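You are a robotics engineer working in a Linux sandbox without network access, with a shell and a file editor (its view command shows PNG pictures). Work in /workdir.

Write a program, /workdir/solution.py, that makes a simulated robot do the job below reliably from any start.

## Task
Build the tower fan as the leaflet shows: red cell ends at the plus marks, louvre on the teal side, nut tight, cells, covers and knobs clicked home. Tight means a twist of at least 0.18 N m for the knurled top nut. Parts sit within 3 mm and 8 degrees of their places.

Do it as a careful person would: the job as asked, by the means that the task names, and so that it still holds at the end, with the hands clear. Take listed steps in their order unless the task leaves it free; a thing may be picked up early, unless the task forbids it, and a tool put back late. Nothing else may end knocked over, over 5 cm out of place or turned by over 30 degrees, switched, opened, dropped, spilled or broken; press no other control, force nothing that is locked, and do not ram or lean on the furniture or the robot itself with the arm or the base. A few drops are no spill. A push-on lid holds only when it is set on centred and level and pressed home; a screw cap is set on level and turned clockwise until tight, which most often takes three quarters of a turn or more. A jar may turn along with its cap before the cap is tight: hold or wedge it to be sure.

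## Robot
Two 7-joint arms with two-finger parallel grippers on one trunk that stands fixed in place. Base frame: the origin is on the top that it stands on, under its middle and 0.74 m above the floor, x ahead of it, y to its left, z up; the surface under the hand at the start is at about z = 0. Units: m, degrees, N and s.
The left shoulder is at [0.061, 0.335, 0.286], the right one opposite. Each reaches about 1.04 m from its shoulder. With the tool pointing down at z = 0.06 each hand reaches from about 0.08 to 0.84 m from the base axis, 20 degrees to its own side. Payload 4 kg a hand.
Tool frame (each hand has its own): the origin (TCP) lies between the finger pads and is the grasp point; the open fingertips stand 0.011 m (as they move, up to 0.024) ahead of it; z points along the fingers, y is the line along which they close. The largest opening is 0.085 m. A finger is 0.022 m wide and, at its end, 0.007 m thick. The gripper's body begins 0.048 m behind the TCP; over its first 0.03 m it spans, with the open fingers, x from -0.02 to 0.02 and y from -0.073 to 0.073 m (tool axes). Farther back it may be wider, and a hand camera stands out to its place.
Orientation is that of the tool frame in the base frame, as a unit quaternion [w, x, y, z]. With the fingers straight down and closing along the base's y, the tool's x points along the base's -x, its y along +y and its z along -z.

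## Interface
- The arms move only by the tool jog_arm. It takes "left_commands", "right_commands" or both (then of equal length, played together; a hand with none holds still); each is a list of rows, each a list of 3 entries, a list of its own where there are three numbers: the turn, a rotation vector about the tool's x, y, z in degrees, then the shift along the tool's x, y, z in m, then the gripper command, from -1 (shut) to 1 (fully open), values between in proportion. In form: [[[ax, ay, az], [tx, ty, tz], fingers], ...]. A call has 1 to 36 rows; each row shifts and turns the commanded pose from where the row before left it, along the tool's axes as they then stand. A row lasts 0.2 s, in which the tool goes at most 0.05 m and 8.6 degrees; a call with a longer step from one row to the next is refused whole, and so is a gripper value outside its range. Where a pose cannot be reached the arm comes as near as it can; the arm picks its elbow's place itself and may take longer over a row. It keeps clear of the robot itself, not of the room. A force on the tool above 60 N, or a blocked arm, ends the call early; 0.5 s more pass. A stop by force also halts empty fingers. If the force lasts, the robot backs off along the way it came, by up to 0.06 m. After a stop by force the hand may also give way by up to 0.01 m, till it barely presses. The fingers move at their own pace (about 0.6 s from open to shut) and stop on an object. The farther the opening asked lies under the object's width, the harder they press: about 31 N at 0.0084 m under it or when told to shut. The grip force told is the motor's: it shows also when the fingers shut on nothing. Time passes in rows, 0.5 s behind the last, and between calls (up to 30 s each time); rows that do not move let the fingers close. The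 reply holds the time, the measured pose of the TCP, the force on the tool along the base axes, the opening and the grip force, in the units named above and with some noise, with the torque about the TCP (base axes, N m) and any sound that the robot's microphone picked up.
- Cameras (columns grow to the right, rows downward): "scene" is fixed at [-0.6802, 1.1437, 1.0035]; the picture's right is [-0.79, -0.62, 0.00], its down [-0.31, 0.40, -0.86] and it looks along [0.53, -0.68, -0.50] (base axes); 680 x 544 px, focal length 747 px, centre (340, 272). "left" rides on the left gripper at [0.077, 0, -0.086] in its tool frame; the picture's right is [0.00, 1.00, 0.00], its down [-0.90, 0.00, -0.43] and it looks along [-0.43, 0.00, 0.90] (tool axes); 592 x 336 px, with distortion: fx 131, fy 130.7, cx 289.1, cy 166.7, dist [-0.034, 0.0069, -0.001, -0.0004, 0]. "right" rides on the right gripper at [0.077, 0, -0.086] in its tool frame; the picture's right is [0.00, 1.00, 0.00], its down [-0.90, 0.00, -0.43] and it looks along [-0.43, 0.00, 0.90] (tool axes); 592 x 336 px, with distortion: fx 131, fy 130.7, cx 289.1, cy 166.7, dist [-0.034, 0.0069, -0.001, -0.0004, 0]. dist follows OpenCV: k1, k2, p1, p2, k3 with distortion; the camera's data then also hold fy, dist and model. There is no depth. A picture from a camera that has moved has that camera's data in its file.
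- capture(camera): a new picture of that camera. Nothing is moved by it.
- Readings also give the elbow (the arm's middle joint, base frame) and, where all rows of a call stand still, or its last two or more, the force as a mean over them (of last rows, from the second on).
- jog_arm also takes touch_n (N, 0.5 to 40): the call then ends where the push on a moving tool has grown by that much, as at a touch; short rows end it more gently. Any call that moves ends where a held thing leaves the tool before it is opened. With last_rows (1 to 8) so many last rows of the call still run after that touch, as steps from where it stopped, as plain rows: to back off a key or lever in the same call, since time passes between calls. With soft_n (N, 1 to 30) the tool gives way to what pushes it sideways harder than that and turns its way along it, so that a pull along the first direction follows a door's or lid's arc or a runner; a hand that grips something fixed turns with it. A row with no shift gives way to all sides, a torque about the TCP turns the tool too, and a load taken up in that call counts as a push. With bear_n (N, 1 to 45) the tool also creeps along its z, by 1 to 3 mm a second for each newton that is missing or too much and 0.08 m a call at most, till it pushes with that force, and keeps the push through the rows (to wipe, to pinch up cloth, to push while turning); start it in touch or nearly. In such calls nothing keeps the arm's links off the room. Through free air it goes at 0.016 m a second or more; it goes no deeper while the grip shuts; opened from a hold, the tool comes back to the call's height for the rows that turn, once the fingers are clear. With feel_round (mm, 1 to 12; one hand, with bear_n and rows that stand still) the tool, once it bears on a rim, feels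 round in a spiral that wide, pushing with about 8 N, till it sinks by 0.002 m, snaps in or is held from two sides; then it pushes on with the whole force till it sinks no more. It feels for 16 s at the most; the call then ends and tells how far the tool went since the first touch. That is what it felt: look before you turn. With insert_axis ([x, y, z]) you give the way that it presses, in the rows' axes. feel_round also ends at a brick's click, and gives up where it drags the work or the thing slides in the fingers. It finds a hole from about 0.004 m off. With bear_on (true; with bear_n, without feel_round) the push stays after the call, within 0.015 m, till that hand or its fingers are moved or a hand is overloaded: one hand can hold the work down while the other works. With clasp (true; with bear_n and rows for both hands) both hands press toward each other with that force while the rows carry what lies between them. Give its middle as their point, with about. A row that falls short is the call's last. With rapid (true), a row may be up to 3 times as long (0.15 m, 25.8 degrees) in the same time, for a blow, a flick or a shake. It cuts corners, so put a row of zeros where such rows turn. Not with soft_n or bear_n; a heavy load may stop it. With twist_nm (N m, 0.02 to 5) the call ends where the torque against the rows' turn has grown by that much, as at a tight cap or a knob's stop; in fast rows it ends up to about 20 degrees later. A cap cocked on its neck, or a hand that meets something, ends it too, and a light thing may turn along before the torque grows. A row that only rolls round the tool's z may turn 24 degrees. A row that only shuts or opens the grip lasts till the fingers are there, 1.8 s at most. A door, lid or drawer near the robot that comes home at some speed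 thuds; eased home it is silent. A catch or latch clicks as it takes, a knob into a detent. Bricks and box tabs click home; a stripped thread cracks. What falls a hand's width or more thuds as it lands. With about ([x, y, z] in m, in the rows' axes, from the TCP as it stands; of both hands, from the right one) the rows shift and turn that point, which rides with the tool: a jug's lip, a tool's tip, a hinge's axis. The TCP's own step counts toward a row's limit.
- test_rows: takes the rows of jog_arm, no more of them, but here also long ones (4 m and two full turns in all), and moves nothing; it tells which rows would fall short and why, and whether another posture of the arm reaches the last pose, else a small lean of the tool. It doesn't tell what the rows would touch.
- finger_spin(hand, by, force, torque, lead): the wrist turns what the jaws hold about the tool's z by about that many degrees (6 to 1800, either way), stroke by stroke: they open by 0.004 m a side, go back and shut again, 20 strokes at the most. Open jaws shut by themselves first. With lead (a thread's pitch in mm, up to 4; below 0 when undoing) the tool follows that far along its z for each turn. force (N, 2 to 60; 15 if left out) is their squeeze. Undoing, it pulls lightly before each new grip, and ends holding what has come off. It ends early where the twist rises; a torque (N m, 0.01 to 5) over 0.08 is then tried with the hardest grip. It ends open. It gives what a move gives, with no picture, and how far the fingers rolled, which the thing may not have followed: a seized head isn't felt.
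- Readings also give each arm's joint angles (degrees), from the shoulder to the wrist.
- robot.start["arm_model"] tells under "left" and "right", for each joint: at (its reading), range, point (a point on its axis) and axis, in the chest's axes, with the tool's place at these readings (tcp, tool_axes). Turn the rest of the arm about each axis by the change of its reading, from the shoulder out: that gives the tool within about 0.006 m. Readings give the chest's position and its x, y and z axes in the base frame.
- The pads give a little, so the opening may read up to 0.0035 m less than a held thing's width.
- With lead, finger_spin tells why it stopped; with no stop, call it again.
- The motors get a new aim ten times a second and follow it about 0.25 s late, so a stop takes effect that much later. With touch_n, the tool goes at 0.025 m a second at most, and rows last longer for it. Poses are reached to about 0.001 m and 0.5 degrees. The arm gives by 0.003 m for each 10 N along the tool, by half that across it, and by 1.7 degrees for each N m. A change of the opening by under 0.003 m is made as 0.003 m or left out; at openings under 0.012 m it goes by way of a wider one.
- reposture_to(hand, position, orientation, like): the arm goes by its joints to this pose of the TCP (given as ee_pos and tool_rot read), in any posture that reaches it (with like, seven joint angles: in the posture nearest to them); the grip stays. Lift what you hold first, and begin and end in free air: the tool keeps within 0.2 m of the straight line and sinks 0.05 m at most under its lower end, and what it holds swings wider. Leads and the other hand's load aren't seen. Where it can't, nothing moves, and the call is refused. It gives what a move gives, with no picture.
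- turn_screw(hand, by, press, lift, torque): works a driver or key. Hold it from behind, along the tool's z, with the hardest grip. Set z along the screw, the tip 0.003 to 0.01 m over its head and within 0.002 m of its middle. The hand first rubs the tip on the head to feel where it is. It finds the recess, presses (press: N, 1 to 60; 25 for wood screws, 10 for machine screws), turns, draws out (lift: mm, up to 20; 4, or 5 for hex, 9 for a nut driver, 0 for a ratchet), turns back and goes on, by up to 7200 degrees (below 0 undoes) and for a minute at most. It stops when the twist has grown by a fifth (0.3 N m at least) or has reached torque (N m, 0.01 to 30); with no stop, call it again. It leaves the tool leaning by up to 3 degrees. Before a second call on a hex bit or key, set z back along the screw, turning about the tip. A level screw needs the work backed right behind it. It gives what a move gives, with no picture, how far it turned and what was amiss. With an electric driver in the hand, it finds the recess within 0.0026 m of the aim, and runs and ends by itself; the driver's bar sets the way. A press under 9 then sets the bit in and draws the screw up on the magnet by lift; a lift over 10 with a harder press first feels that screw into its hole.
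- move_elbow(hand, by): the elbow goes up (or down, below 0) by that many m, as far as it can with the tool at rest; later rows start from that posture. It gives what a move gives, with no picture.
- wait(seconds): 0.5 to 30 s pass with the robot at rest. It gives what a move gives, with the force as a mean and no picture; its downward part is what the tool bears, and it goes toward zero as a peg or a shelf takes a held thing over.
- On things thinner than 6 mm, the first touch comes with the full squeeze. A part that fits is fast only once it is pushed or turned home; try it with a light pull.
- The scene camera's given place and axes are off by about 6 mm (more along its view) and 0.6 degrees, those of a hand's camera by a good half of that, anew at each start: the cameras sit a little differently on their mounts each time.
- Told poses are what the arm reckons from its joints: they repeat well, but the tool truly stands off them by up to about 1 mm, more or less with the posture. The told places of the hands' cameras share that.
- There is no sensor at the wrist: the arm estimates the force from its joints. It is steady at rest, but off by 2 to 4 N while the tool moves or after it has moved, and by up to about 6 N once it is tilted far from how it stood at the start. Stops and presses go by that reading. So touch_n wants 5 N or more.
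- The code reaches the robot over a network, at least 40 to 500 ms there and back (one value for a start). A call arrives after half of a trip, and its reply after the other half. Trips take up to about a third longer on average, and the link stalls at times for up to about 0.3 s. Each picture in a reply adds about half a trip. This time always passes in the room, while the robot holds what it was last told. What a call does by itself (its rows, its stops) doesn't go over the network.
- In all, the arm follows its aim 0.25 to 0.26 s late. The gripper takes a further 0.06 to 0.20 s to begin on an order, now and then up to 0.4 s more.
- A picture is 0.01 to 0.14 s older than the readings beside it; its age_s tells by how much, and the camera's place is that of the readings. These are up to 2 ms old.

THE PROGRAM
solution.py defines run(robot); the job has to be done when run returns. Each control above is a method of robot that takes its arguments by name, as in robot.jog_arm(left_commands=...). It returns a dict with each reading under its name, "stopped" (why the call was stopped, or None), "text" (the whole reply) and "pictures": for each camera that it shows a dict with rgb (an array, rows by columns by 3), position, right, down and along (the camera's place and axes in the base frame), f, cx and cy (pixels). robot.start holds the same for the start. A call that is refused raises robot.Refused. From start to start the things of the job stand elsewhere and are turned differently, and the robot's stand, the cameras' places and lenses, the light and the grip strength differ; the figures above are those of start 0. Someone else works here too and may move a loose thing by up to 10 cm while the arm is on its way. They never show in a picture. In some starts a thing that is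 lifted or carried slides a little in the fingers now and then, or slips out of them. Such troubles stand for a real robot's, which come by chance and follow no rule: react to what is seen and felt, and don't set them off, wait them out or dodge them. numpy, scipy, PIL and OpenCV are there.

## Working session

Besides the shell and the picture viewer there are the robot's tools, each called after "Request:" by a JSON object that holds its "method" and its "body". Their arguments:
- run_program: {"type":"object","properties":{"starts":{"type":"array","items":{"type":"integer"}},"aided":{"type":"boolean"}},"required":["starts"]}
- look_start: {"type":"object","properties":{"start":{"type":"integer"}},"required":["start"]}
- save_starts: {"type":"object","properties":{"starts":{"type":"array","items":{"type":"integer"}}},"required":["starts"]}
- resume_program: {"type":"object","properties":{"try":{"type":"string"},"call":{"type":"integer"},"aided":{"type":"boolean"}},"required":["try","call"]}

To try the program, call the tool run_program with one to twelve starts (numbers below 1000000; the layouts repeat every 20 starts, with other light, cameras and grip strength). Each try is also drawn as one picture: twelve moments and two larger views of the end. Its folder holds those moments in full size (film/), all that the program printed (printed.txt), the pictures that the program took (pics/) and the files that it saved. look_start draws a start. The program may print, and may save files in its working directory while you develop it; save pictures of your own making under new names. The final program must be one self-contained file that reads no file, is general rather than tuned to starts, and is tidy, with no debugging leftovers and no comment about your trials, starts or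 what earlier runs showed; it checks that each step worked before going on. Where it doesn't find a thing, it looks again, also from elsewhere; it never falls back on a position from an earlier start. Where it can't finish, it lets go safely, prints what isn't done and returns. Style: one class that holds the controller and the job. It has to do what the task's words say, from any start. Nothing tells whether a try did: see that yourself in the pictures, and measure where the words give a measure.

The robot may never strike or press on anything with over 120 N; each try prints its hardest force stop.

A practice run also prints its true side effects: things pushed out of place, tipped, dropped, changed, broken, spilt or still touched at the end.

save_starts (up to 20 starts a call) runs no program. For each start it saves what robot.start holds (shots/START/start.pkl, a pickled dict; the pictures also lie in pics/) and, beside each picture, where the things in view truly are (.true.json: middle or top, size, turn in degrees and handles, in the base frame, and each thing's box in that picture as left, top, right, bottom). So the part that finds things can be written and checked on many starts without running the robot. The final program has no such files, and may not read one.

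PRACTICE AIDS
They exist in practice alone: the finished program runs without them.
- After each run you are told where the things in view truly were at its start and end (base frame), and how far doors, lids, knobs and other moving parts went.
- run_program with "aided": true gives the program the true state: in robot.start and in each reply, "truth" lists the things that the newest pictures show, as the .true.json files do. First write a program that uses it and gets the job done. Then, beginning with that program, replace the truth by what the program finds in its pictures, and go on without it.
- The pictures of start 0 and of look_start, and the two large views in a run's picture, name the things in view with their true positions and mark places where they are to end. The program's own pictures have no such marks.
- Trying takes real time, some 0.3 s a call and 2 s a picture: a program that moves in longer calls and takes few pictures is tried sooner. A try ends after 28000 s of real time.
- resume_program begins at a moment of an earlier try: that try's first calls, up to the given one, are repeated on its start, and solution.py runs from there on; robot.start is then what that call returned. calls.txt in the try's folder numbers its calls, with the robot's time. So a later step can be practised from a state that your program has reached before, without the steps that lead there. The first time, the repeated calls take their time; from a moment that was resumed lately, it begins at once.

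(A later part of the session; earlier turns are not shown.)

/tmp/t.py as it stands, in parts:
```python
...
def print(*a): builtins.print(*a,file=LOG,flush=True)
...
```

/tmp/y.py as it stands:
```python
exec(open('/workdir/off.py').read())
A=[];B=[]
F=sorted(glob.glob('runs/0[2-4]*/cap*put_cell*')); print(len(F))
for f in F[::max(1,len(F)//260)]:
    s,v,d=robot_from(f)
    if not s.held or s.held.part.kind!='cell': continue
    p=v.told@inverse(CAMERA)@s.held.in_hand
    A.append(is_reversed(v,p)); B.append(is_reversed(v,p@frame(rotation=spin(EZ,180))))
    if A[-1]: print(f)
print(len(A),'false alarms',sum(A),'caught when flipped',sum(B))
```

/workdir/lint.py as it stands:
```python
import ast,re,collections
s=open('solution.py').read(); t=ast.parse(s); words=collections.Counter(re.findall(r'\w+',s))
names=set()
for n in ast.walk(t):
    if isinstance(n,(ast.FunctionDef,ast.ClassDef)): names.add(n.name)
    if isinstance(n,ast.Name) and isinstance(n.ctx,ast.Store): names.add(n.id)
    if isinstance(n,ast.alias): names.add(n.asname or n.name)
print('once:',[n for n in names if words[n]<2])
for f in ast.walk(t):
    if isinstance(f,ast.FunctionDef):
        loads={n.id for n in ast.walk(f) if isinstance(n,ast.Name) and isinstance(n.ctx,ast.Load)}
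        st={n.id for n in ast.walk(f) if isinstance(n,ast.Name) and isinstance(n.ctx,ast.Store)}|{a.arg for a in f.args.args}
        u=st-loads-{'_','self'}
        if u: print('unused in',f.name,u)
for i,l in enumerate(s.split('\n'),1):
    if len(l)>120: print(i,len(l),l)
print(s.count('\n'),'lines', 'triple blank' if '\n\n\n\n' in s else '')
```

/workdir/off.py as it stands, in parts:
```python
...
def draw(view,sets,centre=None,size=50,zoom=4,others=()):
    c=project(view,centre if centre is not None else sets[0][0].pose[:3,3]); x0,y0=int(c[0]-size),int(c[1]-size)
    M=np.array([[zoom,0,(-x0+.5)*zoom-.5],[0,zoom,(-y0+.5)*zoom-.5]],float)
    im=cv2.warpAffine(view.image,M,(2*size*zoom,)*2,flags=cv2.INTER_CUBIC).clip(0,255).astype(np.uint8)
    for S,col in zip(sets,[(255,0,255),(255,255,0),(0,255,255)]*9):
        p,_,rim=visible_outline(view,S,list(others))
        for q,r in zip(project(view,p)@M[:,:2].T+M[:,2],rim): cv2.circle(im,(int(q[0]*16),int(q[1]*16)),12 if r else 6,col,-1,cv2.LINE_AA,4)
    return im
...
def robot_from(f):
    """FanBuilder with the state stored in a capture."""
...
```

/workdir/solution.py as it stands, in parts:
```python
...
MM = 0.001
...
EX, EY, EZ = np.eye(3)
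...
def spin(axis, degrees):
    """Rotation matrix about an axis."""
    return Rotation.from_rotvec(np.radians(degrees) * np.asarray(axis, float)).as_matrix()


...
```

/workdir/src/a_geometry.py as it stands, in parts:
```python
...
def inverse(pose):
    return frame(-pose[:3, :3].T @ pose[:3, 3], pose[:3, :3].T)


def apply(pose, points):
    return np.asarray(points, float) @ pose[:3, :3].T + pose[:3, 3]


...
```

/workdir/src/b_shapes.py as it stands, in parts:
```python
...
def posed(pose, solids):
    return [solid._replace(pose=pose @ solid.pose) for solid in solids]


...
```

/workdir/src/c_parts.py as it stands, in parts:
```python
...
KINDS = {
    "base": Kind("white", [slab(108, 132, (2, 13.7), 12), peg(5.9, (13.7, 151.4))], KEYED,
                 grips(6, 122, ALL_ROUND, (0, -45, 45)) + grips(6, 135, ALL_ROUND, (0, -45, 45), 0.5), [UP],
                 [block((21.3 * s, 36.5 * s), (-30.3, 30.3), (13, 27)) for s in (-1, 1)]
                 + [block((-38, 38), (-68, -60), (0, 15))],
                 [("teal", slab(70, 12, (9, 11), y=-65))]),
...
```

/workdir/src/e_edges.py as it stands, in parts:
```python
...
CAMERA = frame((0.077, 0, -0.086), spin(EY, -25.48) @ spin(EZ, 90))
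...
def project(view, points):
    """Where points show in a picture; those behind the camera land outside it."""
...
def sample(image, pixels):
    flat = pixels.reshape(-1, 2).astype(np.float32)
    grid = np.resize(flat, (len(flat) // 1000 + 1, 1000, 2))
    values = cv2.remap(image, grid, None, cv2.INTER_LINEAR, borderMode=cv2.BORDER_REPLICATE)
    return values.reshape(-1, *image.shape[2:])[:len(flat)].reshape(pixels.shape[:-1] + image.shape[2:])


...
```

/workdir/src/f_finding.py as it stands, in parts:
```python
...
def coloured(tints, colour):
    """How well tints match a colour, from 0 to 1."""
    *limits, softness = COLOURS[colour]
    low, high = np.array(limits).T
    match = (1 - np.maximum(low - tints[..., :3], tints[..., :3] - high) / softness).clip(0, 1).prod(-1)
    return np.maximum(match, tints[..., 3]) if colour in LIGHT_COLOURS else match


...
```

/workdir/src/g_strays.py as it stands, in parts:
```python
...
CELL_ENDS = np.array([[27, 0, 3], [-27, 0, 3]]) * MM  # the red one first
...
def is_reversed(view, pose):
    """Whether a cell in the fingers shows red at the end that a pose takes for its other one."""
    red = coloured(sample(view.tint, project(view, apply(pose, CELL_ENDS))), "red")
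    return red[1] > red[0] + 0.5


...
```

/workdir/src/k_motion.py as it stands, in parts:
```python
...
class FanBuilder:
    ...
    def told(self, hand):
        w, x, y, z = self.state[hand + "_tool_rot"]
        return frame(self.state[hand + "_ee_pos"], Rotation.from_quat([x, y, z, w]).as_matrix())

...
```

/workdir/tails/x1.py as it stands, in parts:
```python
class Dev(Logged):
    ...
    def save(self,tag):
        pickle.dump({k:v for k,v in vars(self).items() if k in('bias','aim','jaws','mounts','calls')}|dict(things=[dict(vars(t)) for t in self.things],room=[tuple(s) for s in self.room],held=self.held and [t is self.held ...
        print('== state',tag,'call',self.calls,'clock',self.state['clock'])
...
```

```bash
cd /workdir && cat off.py | head -60; sed -n 205,260p src/l_sight.py; grep -n "check_hold" src/*.py
```

```text
import sys,time,pickle,glob,os
for f in sorted(glob.glob('/workdir/src/[a-j]_*.py')): exec(compile(open(f).read(),f,'exec'))
from PIL import Image
from dev import tile
NAMES={'tower base':'base','ring motor':'motor','top plate':'plate','impeller drum':'drum','grooved side':'side','slatted louvre':'louvre','intake mesh':'mesh','knurled top nut':'nut','tower cell':'cell','cell cover':'cover','fluted knob':'knob','slotted block':'rack'}
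def R(a,n=1,k=1000): return (np.asarray(a)*k).round(n).tolist()
def loadv(f,mounts=None):
    d=pickle.load(open(f,'rb')); h=d['hand']; rd=d['read']; S=list(MAST)
    for o in HANDS: S+=arm_solids(Arm(*d['arms'][o][:5],[]),np.radians(rd[o+'_joint angles']))[:3 if o==h else None]
    m=mounts[h] if mounts else d['mount']
    return make_view(h,d,m,rd[h+'_gripper_width'],S,[]),d
def truths(d):
    t=d['truth']; t=t['things'] if isinstance(t,dict) else t
    return [SimpleNamespace(kind=NAMES[u['name']],t=u,pose=standing(*u['centre'][:2],u['centre'][2]-(0.076 if 'base' in u['name'] else 0),u['yaw'])) for u in t if u['name'] in NAMES]
def draw(view,sets,centre=None,size=50,zoom=4,others=()):
    c=project(view,centre if centre is not None else sets[0][0].pose[:3,3]); x0,y0=int(c[0]-size),int(c[1]-size)
    M=np.array([[zoom,0,(-x0+.5)*zoom-.5],[0,zoom,(-y0+.5)*zoom-.5]],float)
    im=cv2.warpAffine(view.image,M,(2*size*zoom,)*2,flags=cv2.INTER_CUBIC).clip(0,255).astype(np.uint8)
    for S,col in zip(sets,[(255,0,255),(255,255,0),(0,255,255)]*9):
        p,_,rim=visible_outline(view,S,list(others))
        for q,r in zip(project(view,p)@M[:,:2].T+M[:,2],rim): cv2.circle(im,(int(q[0]*16),int(q[1]*16)),12 if r else 6,col,-1,cv2.LINE_AA,4)
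    return im
def cal(run,tags=('spin',)):
    V=[loadv(f,{h:np.zeros(6) for h in HANDS}) for f in sorted(glob.glob(run+'/cap*.pkl')) if any(t in f for t in tags)]
    out={}
    for h in HANDS:
        vs=[v for v,d in V if v.hand==h]; b=[t for v,d in V if v.hand==h for t in truths(d) if t.kind=='base'][-1]
        B=KINDS['base'].solids
        m,p,s=fit_mount(vs,B,b.pose,posed(b.pose,KINDS['base'].extras)); out[h]=(m,p,s,b.pose)
    return out

def mounts(run):
    f=run+'/mounts.pk'
    if not os.path.exists(f): o=cal(run,('spin','survey') if '010' in run or '009' in run else ('survey','take_base')); pickle.dump({h:o[h][0] for h in HANDS},open(f,'wb'))
    return pickle.load(open(f,'rb'))
def alltruth(V):
    out=[]
    for v,d in V:
        for t in truths(d):
            if not any(u.kind==t.kind and gap(u.pose,t.pose)[0]<0.004 for u in out): out.append(t)
    return out

def robot_from(f):
    """FanBuilder with the state stored in a capture."""
    src=''.join(open(g).read() for g in sorted(glob.glob('/workdir/src/[k-y]_*.py')))
    if 'FanBuilder' not in globals(): exec(compile(src,'cls','exec'),globals())
    d=pickle.load(open(f,'rb')); s=FanBuilder.__new__(FanBuilder); s.state=d.get('read'); s.arms={h:Arm(*a[:5],[]) for h,a in d['arms'].items()}
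    s.things=[Thing(k,p,h,e) for k,p,h,e in d['things']]
    for t in s.things: t.host=None if t.host is None else s.things[t.host]
    for t,n in zip(s.things,d.get('steps',[])): t.step=next((x for x in STEPS if x.name==n),None)
    s.base=next((t for t in s.things if t.kind=='base'),None); s.room=[Solid(*r) for r in d['room']]; s.walls_seen=d['walls_seen']
    s.held=d['held'] and SimpleNamespace(**dict(d['held'],part=s.things[d['held']['part']]))
    for k in ('bias','aim','jaws','mounts','last_seen'): setattr(s,k,dict(d.get(k,{})))
    s.rng=np.random.default_rng(0); s.attempt=0; s.rests={h:s.rest_posture(h) for h in HANDS}
    if 'hand' not in d: return s,None,d
    s.robot=SimpleNamespace(capture=lambda camera:dict(pictures={camera:d}))
    return s,s.look(d['hand']),d
                                   self.obstacles(hand, at_rest=True) + [unknown], self.joints(hand), costs)
                    for hand in HANDS}
            for hand in sorted(filter(ways.get, HANDS), key=lambda side: ways[side].cost)[:1]:
                with suppress(Refusal):
                    self.make_way_for(hand)
                    self.set_jaws(hand, WIDEST)
                    self.travel(hand, ways[hand].joints, [unknown])
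                    self.jog(hand, rest=1)
                    views.append(self.look(hand))
        self.rise()
        return views

    def check_hold(self, view):
        """Sees how the part sits in the fingers; it may have slid. Whether it is about where it was."""
        hold, kind = self.held, KINDS[self.held.part.kind]
        tool, view = view.told @ inverse(CAMERA), view._replace(solids=view.solids[len(kind.solids):])
        before, others = hold.in_hand, self.others() + posed(tool @ hold.in_hand, kind.extras)
        best = fit_shape([view], kind.solids, tool @ hold.grasped, hold.spread, others, tool)
        for spread, good_enough in zip(SLID_HOLDS, (1, 0.6)):
            if best.support < good_enough:
                fit = fit_shape([view], kind.solids, tool @ before, spread, others, tool, 3)
                if fit.evidence > best.evidence + 0.1 and is_between_pads(kind, inverse(tool) @ fit.pose, hold.width):
                    best = fit
        if best.support < 0.27 or hold.part.kind == "cell" and is_reversed(view, best.pose):
            raise Setback(f"the {hold.part.kind} does not sit right in the fingers")
        hold.in_hand = inverse(tool) @ best.pose
        return gap(before, hold.in_hand)[1] < 6

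    def check_host(self, host, view):
        """Sees where the base or the rack stands. Whether that is about where it was."""
        before, solids = host.pose, self.shape_of(host).solids
        others = self.others(host, *self.riders(host))

        def fit_near(pose, spread):
            pose = standing(*pose[:2, 3], 0, yaw_of(pose))
            return fit_shape([view], solids, pose, spread, others + posed(pose, KINDS[host.kind].extras))

        fit = fit_near(before, HOST_SPREAD)
        if fit.support < 0.55:
            rough = [fit_near(before @ standing(0, 0, 0, yaw), SHIFTED_SPREAD) for yaw in range(-24, 25, 12)]
            best = max((fit_near(guess.pose, HOST_SPREAD) for guess in rough), key=lambda f: f.evidence)
            fit = best if best.support > 0.5 and best.evidence > fit.evidence + 0.08 else fit
        if fit.support > 0.4:
            self.note(host, fit.pose)
        elif not self.spot(host, [view], 0.13):
            raise Setback(f"the {host.kind} is not where it was")
        length, angle = gap(before, host.pose)
        return length < 8 * MM and angle < 8

    def aim_at(self, part, view):
        """Finds a part under the hand."""
        if part.host:
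            self.check_host(part.host, view)
        if part.step:
            if part.kind != "side" or shows_at(view, KINDS[part.kind].solids, part.pose, self.others(part)):
                return
src/l_sight.py:217:    def check_hold(self, view):
src/o_job.py:11:            if self.check_hold(view) & self.check_host(self.base, view):
src/o_job.py:23:            if not self.check_hold(view) & self.check_host(self.base, view):
src/o_job.py:46:            if not self.check_hold(self.look(hand)):
```

```bash
cd /workdir && cat src/n_handling.py src/o_job.py
```

```text
    # ------------------------------------------------------------ taking and letting go

    def take(self, parts, goals, spare=False):
        """Takes up one of the parts in a grip that suits the goals. False if there is no such grip."""
        for _ in range(3):
            plans = (self.plan(part, goals, spare_grips(part) if spare else KINDS[part.kind].grips) for part in parts)
            plan = min(filter(None, plans), key=lambda p: p.cost, default=None)
            if plan is None:
                return False
            path = self.hover(plan.hand, plan.part, plan.opening, plan.way)
            if path is not None:
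                self.grasp(plan, path)
                return True
        raise self.lost(plan.part, "keeps moving")

    def hover(self, hand, part, opening, way):
        """Brings a hand over a part and looks. Gives the way's poses by that look, or None if it needs a new way."""
        planned = part.pose
        self.make_way_for(hand)
        if opening < self.jaws[hand]:
            self.set_jaws(hand, opening)
        self.travel(hand, way.joints)
        self.jaws[hand] = opening
        self.move(hand, way.poses[1], rest=3)
        self.aim_at(part, self.look(hand))
        length, angle = gap(planned, part.pose)
        if length < 7 * MM and angle < 8:
            return part.pose @ inverse(planned) @ way.poses
        self.move(hand, way.poses[0])
        return None

    def approach(self, part, paths, costs, opening):
        """Brings a hand to the hovering place on one of some ways down to a part. Gives the hand and its way."""
        paths, costs = [inverse(part.pose) @ path for path in paths], costs + self.whims(len(paths))
        for _ in range(3):
            ways = {hand: best_way(self.arms[hand], [part.pose @ path for path in paths], hand_beads(opening),
                                   self.obstacles(hand, part, at_rest=True), self.joints(hand), costs)
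                    for hand in HANDS}
            hand = min(filter(ways.get, HANDS), key=lambda side: ways[side].cost, default=None)
            path = self.hover(hand, part, opening, ways[hand]) if hand else None
            if path is not None:
                self.move(hand, path[1])
                return hand, path
        raise Setback(f"the {part.kind} cannot be reached")

    def grasp(self, plan, path):
        hand, part, grip = plan.hand, plan.part, plan.grip
        self.move(hand, path[1])
        self.move(hand, path[-1], touch_n=12, rest=1)
        self.set_jaws(hand, 0)
        if abs(self.opening(hand) - grip.width) > 4 * MM:
            self.set_jaws(hand, plan.opening)
            raise self.lost(part, "is not between the fingers")
        self.held = SimpleNamespace(
            hand=hand, part=part, width=self.opening(hand), in_hand=inverse(grip.pose), grasped=inverse(grip.pose),
            spread=LEANING_HOLD if part.host or part.askew else SQUARE_HOLD, was_askew=part.askew, setbacks=0)
        part.host, part.inspected = None, False
        self.move(hand, path[1], pace=0.015)
        self.move(hand, path[0], rest=2)

    def load_pose(self):
        return self.tool(self.held.hand) @ self.held.in_hand

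    def lower(self, height, force, pace):
        """Lowers the part in hand straight down to a height, or until it pushes with `force`."""
        hand = self.held.hand
        return self.jog(hand, raised(self.aim[hand], height - self.load_pose()[2, 3]), touch_n=force, pace=pace)

    def let_go(self, clear):
        """Opens the fingers a little and rises to the height `clear`."""
        hold, hand, self.held = self.held, self.held.hand, None
        self.set_jaws(hand, loosened(hold.width))
        self.jog(hand, raised(self.aim[hand], 0.025), pace=0.01)
        self.aim[hand] = self.tool(hand)
        self.move(hand, raised(self.aim[hand], max(clear - self.aim[hand][2, 3], 0)), rest=2)

    def way_for_load(self, goals):
        hold, hand = self.held, self.held.hand
        return self.put_way(hand, hold.part.kind, hold.in_hand, hold.width, goals,
                            self.obstacles(hand, at_rest=True), self.joints(hand))

    def carry_to(self, goals):
        """Carries the part in hand to the start of its way down to one of the goals, and gives that way."""
        hand, way = self.held.hand, self.way_for_load(goals)
        if way is None:
            raise Setback(f"there is no way to put the {self.held.part.kind} down")
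        self.make_way_for(hand)
        self.travel(hand, way.joints)
        self.move(hand, way.poses[0], rest=2)
        return way

    def set_down(self, goals):
        """Sets the part in hand down on the table, from one of the goals, which are just over it."""
        hold, hand, part = self.held, self.held.hand, self.held.part
        way = self.carry_to(goals)
        goal = way.poses[-1] @ hold.in_hand
        goal = shifted(resting(KINDS[part.kind], goal[:3, :3]), goal[:3, 3] * (1, 1, 0))
        if not hold.setbacks:
            self.move(hand, raised(way.poses[-1], 0.04))
        self.lower(goal[2, 3] - 5 * MM, 7, 0.002)
        self.note(part, righted(KINDS[part.kind], goal))
        self.let_go(way.poses[-1][2, 3] + 0.06)
        if hold.was_askew or hold.setbacks:
            self.forget(part)
        else:
            self.aim_at(part, self.look(hand))

    def put_aside(self):
        """Sets the part in hand down in the open, upright if that can be done."""
        part = self.held.part
        choices = ([raised(place, spare) for place in self.open_places(part, rest)]
                   for rest in KINDS[part.kind].rests + [self.load_pose()[:3, :3]] for spare in (0, 0.012))
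        self.set_down(next(filter(self.way_for_load, choices), []))

    def bring_out(self, parts, seat):
        """Sets a part that no grip takes to its seat down where one does, or at least turns or pushes it that way."""
        name, kind = parts[0].kind, KINDS[parts[0].kind]
        upright = self.open_places(parts[0], kind.rests[0])

        def leads_on(goal):
            part = Thing(name, raised(goal, -LEEWAY))
            is_overturned = nearest_rest(part)[0] is not kind.rests[0]
            return self.plan(part, [seat], kind.grips) or is_overturned and self.plan(part, upright, spare_grips(part))

        for rest in kind.rests:
            goals = self.open_places(parts[0], rest)
            for choice in (list(itertools.islice(filter(leads_on, goals), 6)), goals):
                if choice and self.take(parts, choice, spare=True):
                    return self.set_down(choice)
        if not parts[0].host:
            self.nudge(parts[0])

    def nudge(self, part):
        """Pushes a loose part toward more room with the shut fingertips."""
        body, fingers = posed(part.pose, KINDS[part.kind].solids), hand_beads(0)
        beads, around = beads_in(body), self.fixtures() + self.others(part)
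        paths, costs = [], []
        for heading in self.rng.uniform(0, 20) + np.arange(0, 360, 20):
            along = spin(EZ, heading)[:, 0]
            ahead = beads[:, :3] + np.outer((0.3, 0.6, 1), NUDGE * along)[:, None]
            room = clearance(around, ahead, np.zeros(len(beads)), NUDGE).mean()
            behind = part.pose[:3, 3] - np.outer(np.arange(100) * MM, along)
            start = behind[distance(body[0], behind) > 15 * MM][0]
            start[2] = max(start[2] - 6 * MM, 1.5 * MM)
            for at, cost in zip(*touches(start, heading + np.array([90, 270]), LEANS[:7])):
                if clearance(body, placed_beads(np.array(way_down(at)), fingers), fingers[:, 3]).min() > 2 * MM:
                    paths.append(way_down(at) + [shifted(at, NUDGE * along)])
                    costs.append(cost - 100 * room + 10 * np.linalg.norm((start + NUDGE * along)[:2] - OPEN_MIDDLE))
        hand, path = self.approach(part, paths, costs, 0)
        self.forget(part)
        self.jog(hand, raised(path[-2], -3 * MM), touch_n=6, pace=0.002)
        self.jog(hand, shifted(self.aim[hand], path[-1][:3, 3] - path[-2][:3, 3]), touch_n=10, pace=0.004)
        self.jog(hand, blend(self.aim[hand], path[-2], 0.2))
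        self.move(hand, raised(self.aim[hand], HOVER), pace=0.015)

    def move_base(self):
        """Carries the base to the nearest place that gives the hands room round it. False if that cannot be done."""
        if not self.plan(self.base, [raised(self.base.pose, LEEWAY)], KINDS["base"].grips):
            return False
        places = self.free_places(self.base, -0.01)[0]
        apart = np.linalg.norm(places - self.base.pose[:2, 3], axis=1)
        places = places[np.argsort(apart)][np.sort(apart) > 0.015][::3]
        for limit, (x, y) in itertools.product((AMPLE, CRAMPED), places):
            goal = standing(x, y, LEEWAY, yaw_of(self.base.pose))
            if self.has_room(goal, limit) and self.take([self.base], [goal]):
                self.roomy = goal
                self.set_down([goal])
                return True
        return False

    def fetch(self, step):
        """Takes up a part for a step, in a grip in which it can be built in."""
        for limit in np.linspace(CRAMPED, AMPLE, 4):
            parts = [thing for thing in self.things if thing.kind == step.kind and not thing.step]
            if not parts:
                raise Setback(f"the {step.name} is not to be seen")
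            parts = [part for part in parts if part.askew or part.host is self.base] or parts
            seat = raised(self.base.pose @ step.seat, step.release)
            steady = [part for part in parts if part.kind in dict(RACKED) or nearest_rest(part)[1] < 5]
            if self.take(steady, [seat]):
                return
            if self.has_room(self.base.pose, limit) or not self.move_base():
                self.bring_out(parts, seat)
                self.find_lost_parts([])
        raise Setback(f"no grip suits the {step.name}")

    # ------------------------------------------------------------ building a part in

    def line_up(self, step):
        """Brings the part in hand to just over its way in, by sight. Gives the height at which the hand is clear."""
        hold, hand = self.held, self.held.hand
        for _ in range(3):
            way = self.carry_to([raised(self.base.pose @ step.seat, step.release)])
            seat = inverse(self.base.pose) @ raised(way.poses[-1], -step.release) @ hold.in_hand
            view = self.look(hand)
            if self.check_hold(view) & self.check_host(self.base, view):
                break
        else:
            raise Setback("the base keeps moving")
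        goal = raised(self.base.pose @ seat, step.entry + 6 * MM) @ inverse(hold.in_hand)
        for _ in range(3):
            self.move(hand, raised(goal, max(self.aim[hand][2, 3] - goal[2, 3], 0)))
            if not self.jog(hand, goal, touch_n=10, rest=2):
                early = self.load_pose()[2, 3] - (self.base.pose @ seat)[2, 3] - step.entry
                hold.grasped = inverse(self.tool(hand)) @ raised(self.load_pose(), -early)
                self.move(hand, raised(self.aim[hand], 8 * MM), rest=2)
            view = self.look(hand)
            if not self.check_hold(view) & self.check_host(self.base, view):
                raise Setback("the part and the base are no longer lined up")
            goal = raised(self.base.pose @ seat, step.entry + 6 * MM) @ inverse(hold.in_hand)
            length, angle = gap(self.aim[hand], goal)
            if length < 2.5 * MM and angle < 1.5:
                break
        self.move(hand, goal, rest=1)
        return way.poses[0][2, 3]

    def insert(self, step):
        """Lowers the part into its guides. If it meets a rim, it feels for them or is tried a little to one side."""
        hold, hand = self.held, self.held.hand
        start, self.clicked = self.aim[hand] @ hold.in_hand, False
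        for offset in itertools.islice(self.pecks, len(PECKS)):
            over = shifted(start, self.base.pose[:3, 0] * offset * MM) @ inverse(hold.in_hand)
            self.move(hand, over, rest=2)
            unloaded = self.force(hand)[2]
            if not self.sink(step) and step.kind != "cell":
                self.jog(hand, rest=2, bear_n=12, feel_round=4, insert_axis=(-self.aim[hand][2, :3]).tolist())
                self.sink(step)
            if self.is_inside(step) or step.kind == "nut" and self.force_if_drawn(hand) < unloaded - 5:
                return
            self.move(hand, raised(self.aim[hand], over[2, 3] - self.aim[hand][2, 3]), rest=2)
            if not self.check_hold(self.look(hand)):
                raise Setback(f"the {step.name} has tipped in the fingers")
        raise Setback(f"the {step.name} does not go in")

    def force_if_drawn(self, hand):
        """The upward force on a hand that is drawn up a little for a moment; it tells if a thread has caught."""
        start = self.aim[hand]
        self.jog(hand, raised(start, 4 * MM), rest=3)
        force = self.force(hand)[2]
        self.jog(hand, start, rest=1)
        return force

    def sink(self, step):
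        """Lowers the part in hand toward its seat till it meets something. Whether it is then inside its guides."""
        force, pace = {"cell": (5.5, 0.001), "knob": (FIRM, 0.004)}.get(step.kind, (8, 0.004))
        self.lower((self.base.pose @ step.seat)[2, 3] + step.release + MM, force, pace)
        return self.is_inside(step)

    def is_inside(self, step):
        return self.clicked or self.load_pose()[2, 3] < (self.base.pose @ step.seat)[2, 3] + step.slack

    def press(self, part, force):
        """Presses on a part in its seat with the shut fingers. Gives how far over its place it then sits."""
        poses, costs = presses(part.step)
        hand, path = self.approach(part, [way_down(at) for at in self.base.pose @ poses], costs, 0)
        self.move(hand, raised(path[-1], max(part.step.slack, 0.03)))
        self.jog(hand, raised(path[-1], -force * GIVE - 5 * MM), touch_n=force, pace=0.002)
        excess = self.tool(hand)[2, 3] - path[-1][2, 3]
        self.move(hand, path[1], pace=0.015)
        self.move(hand, path[0])
        return excess

    def press_home(self, part):
        """Presses a part till it clicks, or till it is down if it has no catch."""
        step = part.step
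        for force in (step.push, min(step.push + 10, HARDEST)):
            excess = self.press(part, force)
            if excess < -3.5 * MM:
                raise self.lost(part, "is not in its place")
            if self.clicked if step.push == CLICK else excess < 2.5 * MM:
                return
        self.jammed = not self.jammed
        if self.jammed:
            raise self.lost(part, "does not go home")
        self.seat(part, raised(step.seat, excess))
        raise Setback(f"the {step.name} has to come out again")

    def twist(self, hand, by, torque):
        """Turns the nut on, and gives the twist that it has met."""
        self.jaws[hand] = loosened(KINDS["nut"].grips[0].width)
        text = self.order("finger_spin", hand=hand, by=by, force=20, torque=torque, lead=1.0)["text"]
        self.aim[hand] = self.tool(hand)
        slipping = re.search(r"at about ([\d.]+) N m", text)
        return torque if "rose to the torque" in text else float(slipping[1]) if slipping else 0.0

    def tighten(self, nut):
        """Runs the nut down its thread, then tightens it till it has twice met the twist that it needs."""
        grip = KINDS["nut"].grips[0]
        paths = [way_down(raised(nut.pose, 2.5 * MM) @ turn @ grip.pose) for turn in ROUND]
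        hand, path = self.approach(nut, paths, 0, loosened(grip.width))
        twists = []
        for _ in range(20):
            spot = frame(path[-1][:3, 3], pointing_down(yaw_of(self.aim[hand])))
            if not self.jog(hand, spot, touch_n=15, rest=1):
                raise self.lost(nut, "does not sit on its thread")
            twists.append(self.twist(hand, 120, NUT_TORQUE) if any(twists) else self.twist(hand, 360, NUT_TORQUE_LIGHT))
            if self.opening(hand) < grip.width / 2:
                raise self.lost(nut, "is not on the rod")
            if sum(twist > NUT_TORQUE_NEEDED for twist in twists) == 2:
                return self.move(hand, raised(self.aim[hand], HOVER), pace=0.015)
        raise Setback("the nut does not get tight")

    def seat(self, part, seat, step=None):
        """Takes note that a part sits on the base; with a step, in its place."""
        part.host, part.seat, part.step, part.pose = self.base, seat, step, self.base.pose @ seat

    def seated(self, step):
        return next((thing for thing in self.things if thing.step is step), None)

    def build_in(self, step):
        if not self.seated(step):
            if not self.held:
                self.fetch(step)
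            part, clear = self.held.part, self.line_up(step)
            self.insert(step)
            if step.kind == "nut":
                self.twist(self.held.hand, 360, NUT_TORQUE_LIGHT)
            self.seat(part, step.seat, step)
            self.let_go(clear)
        if step.kind == "nut":
            self.tighten(self.seated(step))
        elif step.push:
            self.press_home(self.seated(step))

    # ------------------------------------------------------------ the job

    def make_room(self):
        """Moves the base if it stands at a new place and the hands lack room round it."""
        if self.roomy is None or gap(self.roomy, self.base.pose)[0] > 0.02:
            self.roomy = self.base.pose
            if not self.has_room(self.base.pose, CRAMPED):
                self.move_base()

    def rise(self):
        """Lifts both hands straight up, clear of everything on the table."""
        for hand in HANDS:
            goal = raised(self.aim[hand], max(0.34 - self.aim[hand][2, 3], 0))
            goal[0, 3] = min(goal[0, 3], 0.4)
            self.jog(hand, raised(self.aim[hand], goal[2, 3] - self.aim[hand][2, 3]), goal, pace=0.02)

    def recover(self):
        """Gets the hands clear after a setback. A part in hand gets two more tries, else all is looked at afresh."""
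        self.rise()
        if self.held:
            self.held.setbacks += 1
            if self.held.setbacks < 3 and self.held.part is not self.base:
                return
            self.put_aside()
        if self.walls_seen:
            self.look_again()
            self.make_room()

    def persist(self, name, action, *arguments):
        """Tries an action until it works, a few times at most."""
        self.clicked, self.jammed, self.pecks = False, False, itertools.cycle(PECKS)
        for arm in self.arms.values():
            arm.shunned.clear()
        for attempt in range(12):
            self.attempt = attempt
            try:
                if attempt:
                    self.recover()
                return action(*arguments)
            except Setback as setback:
                print(f"{name}: {setback}")
        raise Setback(f"{name} failed")

    def withdraw(self):
        """Puts down what is still in hand and takes both hands out of the way."""
        for _ in range(3):
            with suppress(Setback):
                self.rise()
                if self.held:
                    self.put_aside()
                for hand in HANDS:
                    self.travel(hand, self.rests[hand])
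                return

    def build(self):
        todo = list(STEPS)
        try:
            self.rise()
            self.persist("looking round", self.get_bearings)
            self.persist("making room", self.make_room)
            while todo:
                self.persist(todo[0].name, self.build_in, todo[0])
                todo.pop(0)
        except Setback:
            print("Not done:", ", ".join(step.name for step in todo))
        self.withdraw()
```

```bash
cd /workdir && export OMP_NUM_THREADS=1 OPENBLAS_NUM_THREADS=1 && cat > /tmp/y2.py <<'E'
exec(open('/workdir/off.py').read())
F=[l.strip() for l in open('/tmp/y.txt') if l.startswith('runs')]
ims=[]
for f in F:
    s,v,d=robot_from(f)
    p=v.told@inverse(CAMERA)@s.held.in_hand
    im=draw(v,[posed(p,KINDS['cell'].solids)],centre=p[:3,3],size=60,zoom=3)
    q=project(v,apply(p,CELL_ENDS)); c=project(v,p[:3,3]); x0,y0=int(c[0]-60),int(c[1]-60)
    for k,col in zip(q,[(255,0,0),(0,255,0)]): cv2.circle(im,(int((k[0]-x0)*3),int((k[1]-y0)*3)),5,col,1)
    print(f,coloured(sample(v.tint,q),'red').round(2))
    ims.append(im)
Image.fromarray(np.vstack([np.hstack(ims[:4]),np.hstack(ims[4:])])).save('v/a.png')
E
python /tmp/y2.py; for r in 023_start129 028_start149 031_start169; do echo $r; grep -v '^ ' runs/$r/printed.txt | grep -i "cell" | head -12; done
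```

```text
runs/023_start129/cap_0100_put_cell.pkl [0.   0.91]
runs/023_start129/cap_0106_put_cell.pkl [0.   0.67]
runs/023_start129/cap_0111_put_cell.pkl [0.   0.66]
runs/023_start129/cap_0115_put_cell.pkl [0. 1.]
runs/028_start149/cap_0101_put_cell.pkl [0. 1.]
runs/028_start149/cap_0104_put_cell.pkl [0.   0.92]
runs/031_start169/cap_0159_put_cell.pkl [0. 1.]
runs/031_start169/cap_0162_put_cell.pkl [0. 1.]
023_start129
028_start149
031_start169
```

View /workdir/v/a.png

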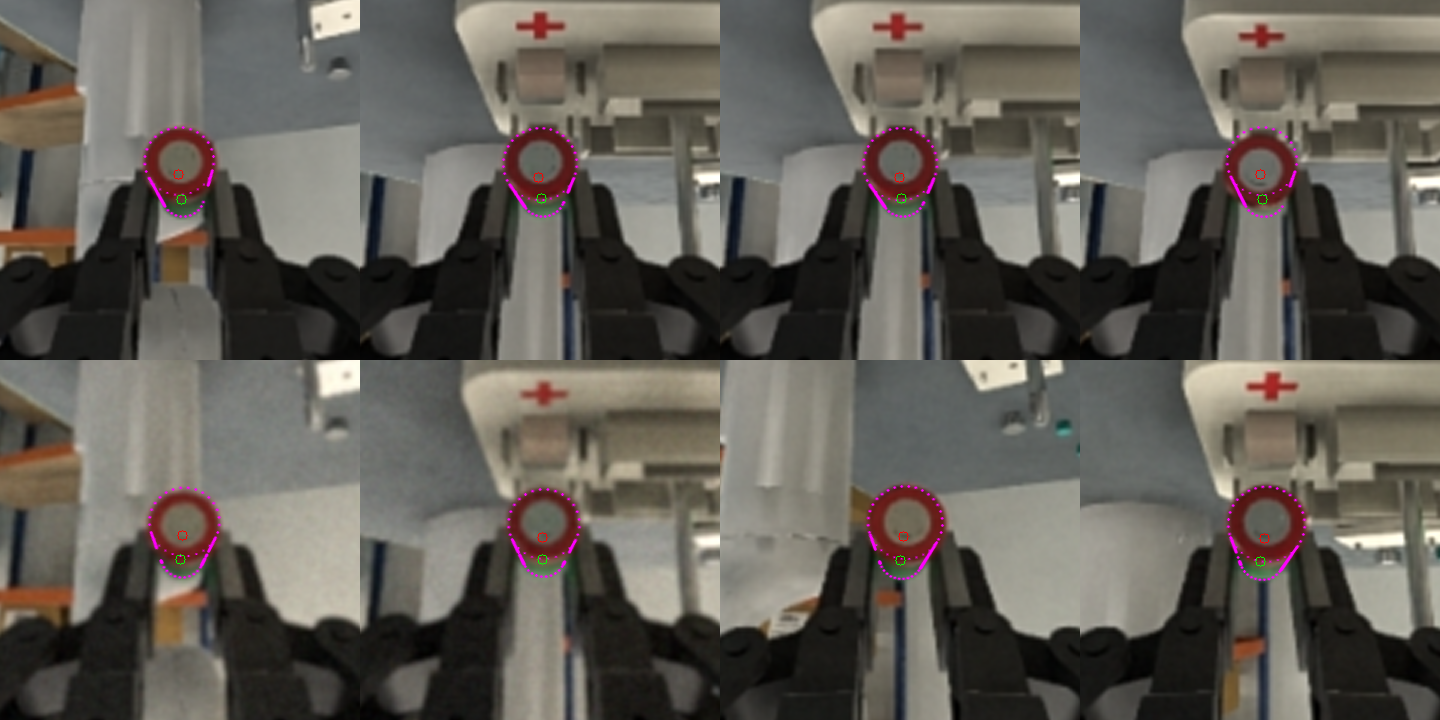

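```bash
cd /workdir && grep -n -i "cell" src/c_parts.py; sed -n 1,15p src/g_strays.py; sed -n 140,190p src/g_strays.py; grep -n "^def " src/a_geometry.py src/b_shapes.py src/e_edges.py src/f_finding.py; grep -n "View = \|View(" -A2 src/*.py | head -20
```

```text
63:    "cell": Kind("green", [tube((-0.0325, 0, 0), (0.0325, 0, 0), 0.0088)], KEYED,
155:    make_step("first cell", "cell", (0, -46.1, 23), 14, 7.5, push=CLICK),
156:    make_step("second cell", "cell", (0, 46.1, 23), 14, 7.5, push=CLICK),


# ---------------------------------------------------------------- finding a part that lies anyhow

# The face of a part that is plain while the one opposite is not: its direction, and half its size (mm).
PLAIN_FACES = {"cover": (EZ, (33, 11, 11)), "knob": (EZ, (3.5, 3.5, 7)), "nut": (EZ, (6, 6, 10)),
               "side": (EX, (5, 24, 50))}
CELL_ENDS = np.array([[27, 0, 3], [-27, 0, 3]]) * MM  # the red one first
VOXEL = 4 * MM


def colour_all_round(name):
    """What a thing may look like from any side, in light or in shade."""
    return {"cover": "tan", "motor": "grey", "nut": "grey"}.get(name, KINDS[name].colour)



def right_way_round(views, name, pose, others):
    """How well the marks that tell a part's ends or faces apart agree with a pose, from -1 to 1."""
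    if name == "plate":
        pins, body = KINDS[name].extras[:2], posed(pose, KINDS[name].solids)
        return fit_shape(views, pins, pose, (1, 1, 1, 0, 0, 0), others + body).support
    if name in PLAIN_FACES:
        normal, half = PLAIN_FACES[name]
        return roughness(views, pose, -normal, half, others) - roughness(views, pose, normal, half, others)
    if name == "cell":
        red, green = (colour_share(views, apply(pose, CELL_ENDS), colour, others)[0] for colour in ("red", "green"))
        return red[0] - green[0]
    return 0.0


def is_reversed(view, pose):
    """Whether a cell in the fingers shows red at the end that a pose takes for its other one."""
    red = coloured(sample(view.tint, project(view, apply(pose, CELL_ENDS))), "red")
    return red[1] > red[0] + 0.5


def lying_poses(kind, pose, others):
    """The ways in which a part near a pose could lie flat on what is under it."""
    under = [limits_of([solid])[1][2] for solid in others
             if solid.pose[2, 3] < pose[2, 3] and distance(solid, np.r_[pose[:2, 3], solid.pose[2, 3]]) < 0]
    longest = pose[:3, np.argmax(np.diff(limits_of(kind.solids), axis=0))]
    heading = np.degrees(np.arctan2(longest[1], longest[0]))
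    return [standing(*pose[:2, 3], max(under, default=0), heading + turn) @ resting(kind, rest) for rest in kind.rests
            for turn in range(0, 360, 90 if kind.turns is not ROUND else 360 if abs(rest[2, 2]) > 0.9 else 20)]


def find_stray(views, name, place, seats, things, cartons):
    """The best sighting, round a place or in one of the seats, of a part that may lie anyhow and on anything."""
    kind, others = KINDS[name], [solid for thing in things for solid in bulk(thing)]
    maps = [surprise(view, name, things, cartons) for view in views]
    bounds = [TABLE] + [solid for solid in set_back(cartons) if distance(solid, place) < 0.2]
    corner = np.r_[place[:2] - 32 * VOXEL, -VOXEL]
    grid = corner + VOXEL * np.indices((65, 65, 50)).transpose(1, 2, 3, 0)
    poses, fill = filling_poses(kind, surprise_in_space(views, maps, grid, others + bounds), corner, 30)
    swing = min(14, 0.25 / np.linalg.norm(kind.solids[0].half))
    free, flat = np.repeat((3, swing), 3), (3, 3, 0, 0, 0, swing)

    def fitted(pose, spread, favour=0.0):
        fit = fit_shape(views, kind.solids, pose, spread, others, rounds=3)
        doubt = np.clip(unrest(kind, fit.pose, others) / (30 * MM) - 0.07, 0, 0.15)
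        return Sighting(fit.pose, fit.evidence + 0.5 * fill(fit.pose) - doubt + favour, fit.support)

    best = max((fitted(pose, free) for pose in poses), key=score_of)
    for jolt in DRAWS[-12:] * free * np.repeat((MM, np.radians(1)), 3):
        best = max(best, fitted(twisted(best.pose, jolt), free), key=score_of)
src/a_geometry.py:26:def spin(axis, degrees):
src/a_geometry.py:31:def frame(position=(0, 0, 0), rotation=None):
src/a_geometry.py:40:def standing(x, y, z=0.0, yaw=0.0):
src/a_geometry.py:45:def inverse(pose):
src/a_geometry.py:49:def apply(pose, points):
src/a_geometry.py:53:def shifted(pose, offset):
src/a_geometry.py:58:def raised(pose, height):
src/a_geometry.py:62:def twisted(pose, twist):
src/a_geometry.py:67:def rotation_vector(rotation):
src/a_geometry.py:71:def gap(a, b):
src/a_geometry.py:77:def blend(a, b, share):
src/a_geometry.py:82:def yaw_of(pose):
src/a_geometry.py:86:def tilt_of(pose):
src/a_geometry.py:90:def pointing_down(yaw, pitch=0.0, roll=0.0):
src/a_geometry.py:95:def unit(vector):
src/a_geometry.py:104:def turns(axes, angles):
src/a_geometry.py:109:def arm_from_model(model, chest):
src/a_geometry.py:123:def forward(arm, joints):
src/a_geometry.py:136:def tool_pose(arm, joints):
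src/a_geometry.py:141:def follow(arm, joints, poses, rounds=5):
src/a_geometry.py:155:def postures(arm, poses, swivels):
src/a_geometry.py:188:def limit_margin(arm, joints):
src/b_shapes.py:8:def block(x, y, z, radius=0.0):
src/b_shapes.py:14:def slab(length, width, z, radius=0.0, x=0.0, y=0.0):
src/b_shapes.py:18:def peg(diameter, z, x=0.0, y=0.0):
src/b_shapes.py:22:def tube(a, b, radius):
src/b_shapes.py:29:def is_round(solid):
src/b_shapes.py:33:def posed(pose, solids):
src/b_shapes.py:37:def distance(solid, points):
src/b_shapes.py:45:def clearance(solids, centres, radii, cap=0.03):
src/b_shapes.py:59:def beads_in(solids):
src/b_shapes.py:78:def fingertip(opening):
src/b_shapes.py:83:def hand_beads(opening):
src/b_shapes.py:99:def placed_beads(poses, beads):
src/b_shapes.py:103:def tool_poses(points, rotation):
src/b_shapes.py:109:def column(arm):
src/b_shapes.py:113:def arm_solids(arm, joints):
src/b_shapes.py:122:def arm_clearance(arm, joints, solids, beads):
src/e_edges.py:12:def looking_at(place, reach, azimuth, elevation):
src/e_edges.py:18:def project(view, points):
src/e_edges.py:30:def back_project(view, pixels, height=0.0):
src/e_edges.py:39:def in_picture(view, pixels, border=3):
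src/e_edges.py:43:def sample(image, pixels):
src/e_edges.py:50:def hidden(points, eye, solids, beads=None):
src/e_edges.py:82:def perimeter(solid, spacing):
src/e_edges.py:99:def outline(solid, eye, spacing):
src/e_edges.py:126:def visible_outline(view, solids, others, spacing=2.0):
src/e_edges.py:136:def measure(view, solids, others, reach):
src/e_edges.py:155:def leverage(edges, pivot):
src/e_edges.py:161:def nearest_peaks(edges, expected, window):
src/e_edges.py:168:def merits(edges, offsets):
src/e_edges.py:176:def settle(edge_sets, levers, start, sigma, prior):
src/e_edges.py:189:def fit_shape(views, solids, pose, spread, others=(), pivot=None, rounds=2):
src/e_edges.py:214:def shows_at(view, solids, pose, others):
src/e_edges.py:221:def fit_mount(views, solids, pose, others=()):
src/f_finding.py:33:def score_of(seen):
src/f_finding.py:37:def make_view(hand, picture, mount, opening, solids, others):
src/f_finding.py:69:def coloured(tints, colour):
src/f_finding.py:77:def colour_share(views, points, colour, others=()):
src/f_finding.py:92:def lattice(area, height):
src/f_finding.py:98:def stencils(kind, pose):
src/f_finding.py:117:def overall(scores):
src/f_finding.py:123:def likeness(views, kind, pose, others=()):
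src/f_finding.py:134:def likely_poses(views, kind, rest, area, others, count):
src/f_finding.py:157:def is_free(kind, pose, others):
src/f_finding.py:163:def nearest_views(views, pose, count):
src/f_finding.py:169:def sighting(views, kind, pose, others):
src/f_finding.py:178:def sharpened(views, kind, seen, others):
src/f_finding.py:185:def front_wall(views, others):
src/f_finding.py:204:def set_back(solids):
src/e_edges.py:5:View = namedtuple("View", "hand image told pose lens solids beads clear tint")
src/e_edges.py-6-Edges = namedtuple("Edges", "points pull rim offsets strength peaks")
src/e_edges.py-7-Fit = namedtuple("Fit", "pose support evidence")
--
src/f_finding.py:49:    view = View(hand, image, told, twisted(told, mount), lens, solids, beads, None, None)
src/f_finding.py-50-
src/f_finding.py-51-    size, logs = image.shape[1::-1], np.log(image + 3)
```

```bash
cd /workdir && export OMP_NUM_THREADS=1 OPENBLAS_NUM_THREADS=1 && sed -n 60,70p src/c_parts.py; sed -n 64,92p src/f_finding.py; cat > /tmp/y3.py <<'E'
exec(open('/workdir/off.py').read())
F=sorted(glob.glob('runs/0[2-4]*/cap*put_cell*'))
out=[]
ang=np.radians(np.arange(0,360,20))
for f in F:
    s,v,d=robot_from(f)
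    if not s.held or s.held.part.kind!='cell': continue
    p=v.told@inverse(CAMERA)@s.held.in_hand
    eye=(inverse(p)@v.pose)[:3,3]
    sg=np.sign(eye[0])
    ring=np.c_[np.full(18,sg*0.0315),0.007*np.cos(ang),0.007*np.sin(ang)]
    red=coloured(sample(v.tint,project(v,apply(p,ring))),'red').mean()
    out.append((f,sg,red,*eye))
pickle.dump(out,open('/tmp/y3.pk','wb'))
a=np.array([o[1:] for o in out])
for sg in (1,-1):
    r=a[a[:,0]==sg,1]; print(sg,len(r),np.percentile(r,[0,1,5,25,50,75,95,99,100]).round(2))
for o in sorted(out,key=lambda o:(o[2] if o[1]>0 else 0.6-o[2]))[:10]: print(o[0],np.round(o[1:],3))
E
timeout 560 python /tmp/y3.py
```

```text
    "rack": Kind("dark", [slab(189, 75, (0, 6))], KEYED, [], [UP],
                 [slab(24, 44, (6, 24), x=x) for x in (-75, -25)]
                 + [slab(44, 16, (6, 24), x=56, y=y) for y in (-24, 24)]),
    "cell": Kind("green", [tube((-0.0325, 0, 0), (0.0325, 0, 0), 0.0088)], KEYED,
                 grips(18, -7, LENGTHWISE, LEANS + (30, -30)), [UP], spots=[("red", slab(10, 16, (0, 6), x=27))]),
    "cover": Kind("cream", [slab(75, 29, (-11, 11))], TWOFOLD,
                  grips(29, -6, LENGTHWISE, LEANS + (30, -30)), [UP, ON_SIDE, ON_END, OVER]),
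    "motor": Kind("dark", [peg(39.5, (-8.5, 8.5))], either_way_up(ROUND, EX),
                  grips(40, -4, (0,), ROD_LEANS), [UP, ON_END], spots=[("black", peg(7, (7.5, 8.5)))]),
    "drum": Kind("blue", [peg(39, (-15.5, 15.5))], either_way_up(ROUND, EX),
                 grips(39, -10, (0,), ROD_LEANS), [UP, ON_END]),
    glare = (image[..., :2].max(2) > 247) & (image[..., :2].min(2) > 215)
    tint = np.dstack([tint - cv2.resize(table, size), glare]).astype(np.float32)
    return view._replace(image=image * gain, clear=cv2.resize(clear.astype(np.float32), size), tint=tint)


def coloured(tints, colour):
    """How well tints match a colour, from 0 to 1."""
    *limits, softness = COLOURS[colour]
    low, high = np.array(limits).T
    match = (1 - np.maximum(low - tints[..., :3], tints[..., :3] - high) / softness).clip(0, 1).prod(-1)
    return np.maximum(match, tints[..., 3]) if colour in LIGHT_COLOURS else match


def colour_share(views, points, colour, others=()):
    """How much of a colour the views show at each point, and how well they see it."""
    total, seen = np.zeros(len(points)), np.zeros(len(points))
    for view in views:
        eye = view.pose[:3, 3]
        weight = (0.3 / np.linalg.norm(points - eye, axis=1).clip(0.2)) ** 3
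        near = np.flatnonzero(weight > 0.1)
        pixels = project(view, points[near])
        in_sight = in_picture(view, pixels) & ~hidden(points[near], eye, others)
        weight = weight[near] * in_sight * sample(view.clear, pixels)
        total[near] += weight * coloured(sample(view.tint, pixels), colour)
        seen[near] += weight
    return total / (seen + 0.03), seen


def lattice(area, height):
1 129 [0.8  0.89 1.   1.   1.   1.   1.   1.   1.  ]
-1 189 [0. 0. 0. 0. 0. 0. 0. 0. 0.]
runs/023_start127/cap_0105_put_cell.pkl [-1.     0.    -0.02   0.004  0.127]
runs/023_start127/cap_0108_put_cell.pkl [-1.     0.    -0.021  0.004  0.128]
runs/023_start129/cap_0067_put_cell.pkl [-1.     0.    -0.028  0.003  0.131]
runs/023_start129/cap_0070_put_cell.pkl [-1.     0.    -0.028  0.003  0.132]
runs/023_start130/cap_0105_put_cell.pkl [-1.     0.    -0.     0.003  0.138]
runs/023_start131/cap_0102_put_cell.pkl [-1.     0.    -0.114  0.003  0.054]
runs/023_start131/cap_0105_put_cell.pkl [-1.     0.    -0.114  0.002  0.053]
runs/023_start133/cap_0620_put_cell.pkl [-1.     0.    -0.051  0.001  0.127]
runs/023_start133/cap_0623_put_cell.pkl [-1.     0.    -0.051  0.001  0.128]
runs/023_start134/cap_0066_put_cell.pkl [-1.     0.    -0.107  0.003  0.067]
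```

```bash
cd /workdir && export OMP_NUM_THREADS=1 OPENBLAS_NUM_THREADS=1 && python - <<'E'
p='src/g_strays.py'; s=open(p).read()
old=s[s.index("def is_reversed"):s.index("def lying_poses")]
new='''def is_reversed(view, pose):
    """Whether the end of a cell that is nearer to the camera has the colour that a pose expects of the other one."""
    end = np.sign((inverse(pose) @ view.pose)[0, 3])
    rim = [spin(EX, angle) @ (31.5 * end, 7, 0) * MM for angle in range(0, 360, 20)]
    red = coloured(sample(view.tint, project(view, apply(pose, np.array(rim)))), "red").mean()
    return red < 0.1 if end > 0 else red > 0.6


'''
open(p,'w').write(s.replace(old,new))
E
sed -i 's/F\[::max(1,len(F)\/\/260)\]/F/' /tmp/y.py; timeout 560 python /tmp/y.py; cat build.sh; ./build.sh; python lint.py; wc solution.py
```

```text
318
318 false alarms 0 caught when flipped 318
#!/bin/bash
cd /workdir; cat src/[a-y]_*.py ${1:-src/z_run.py} > solution.py; python -m py_compile solution.py
once: ['run']
2251 lines 
  2251  14231 115827 solution.py
```

```bash
cd /workdir && cp solution.py final_v12.py && rm -rf src_v12 && cp -r src src_v12
```

```text
(no output)
```

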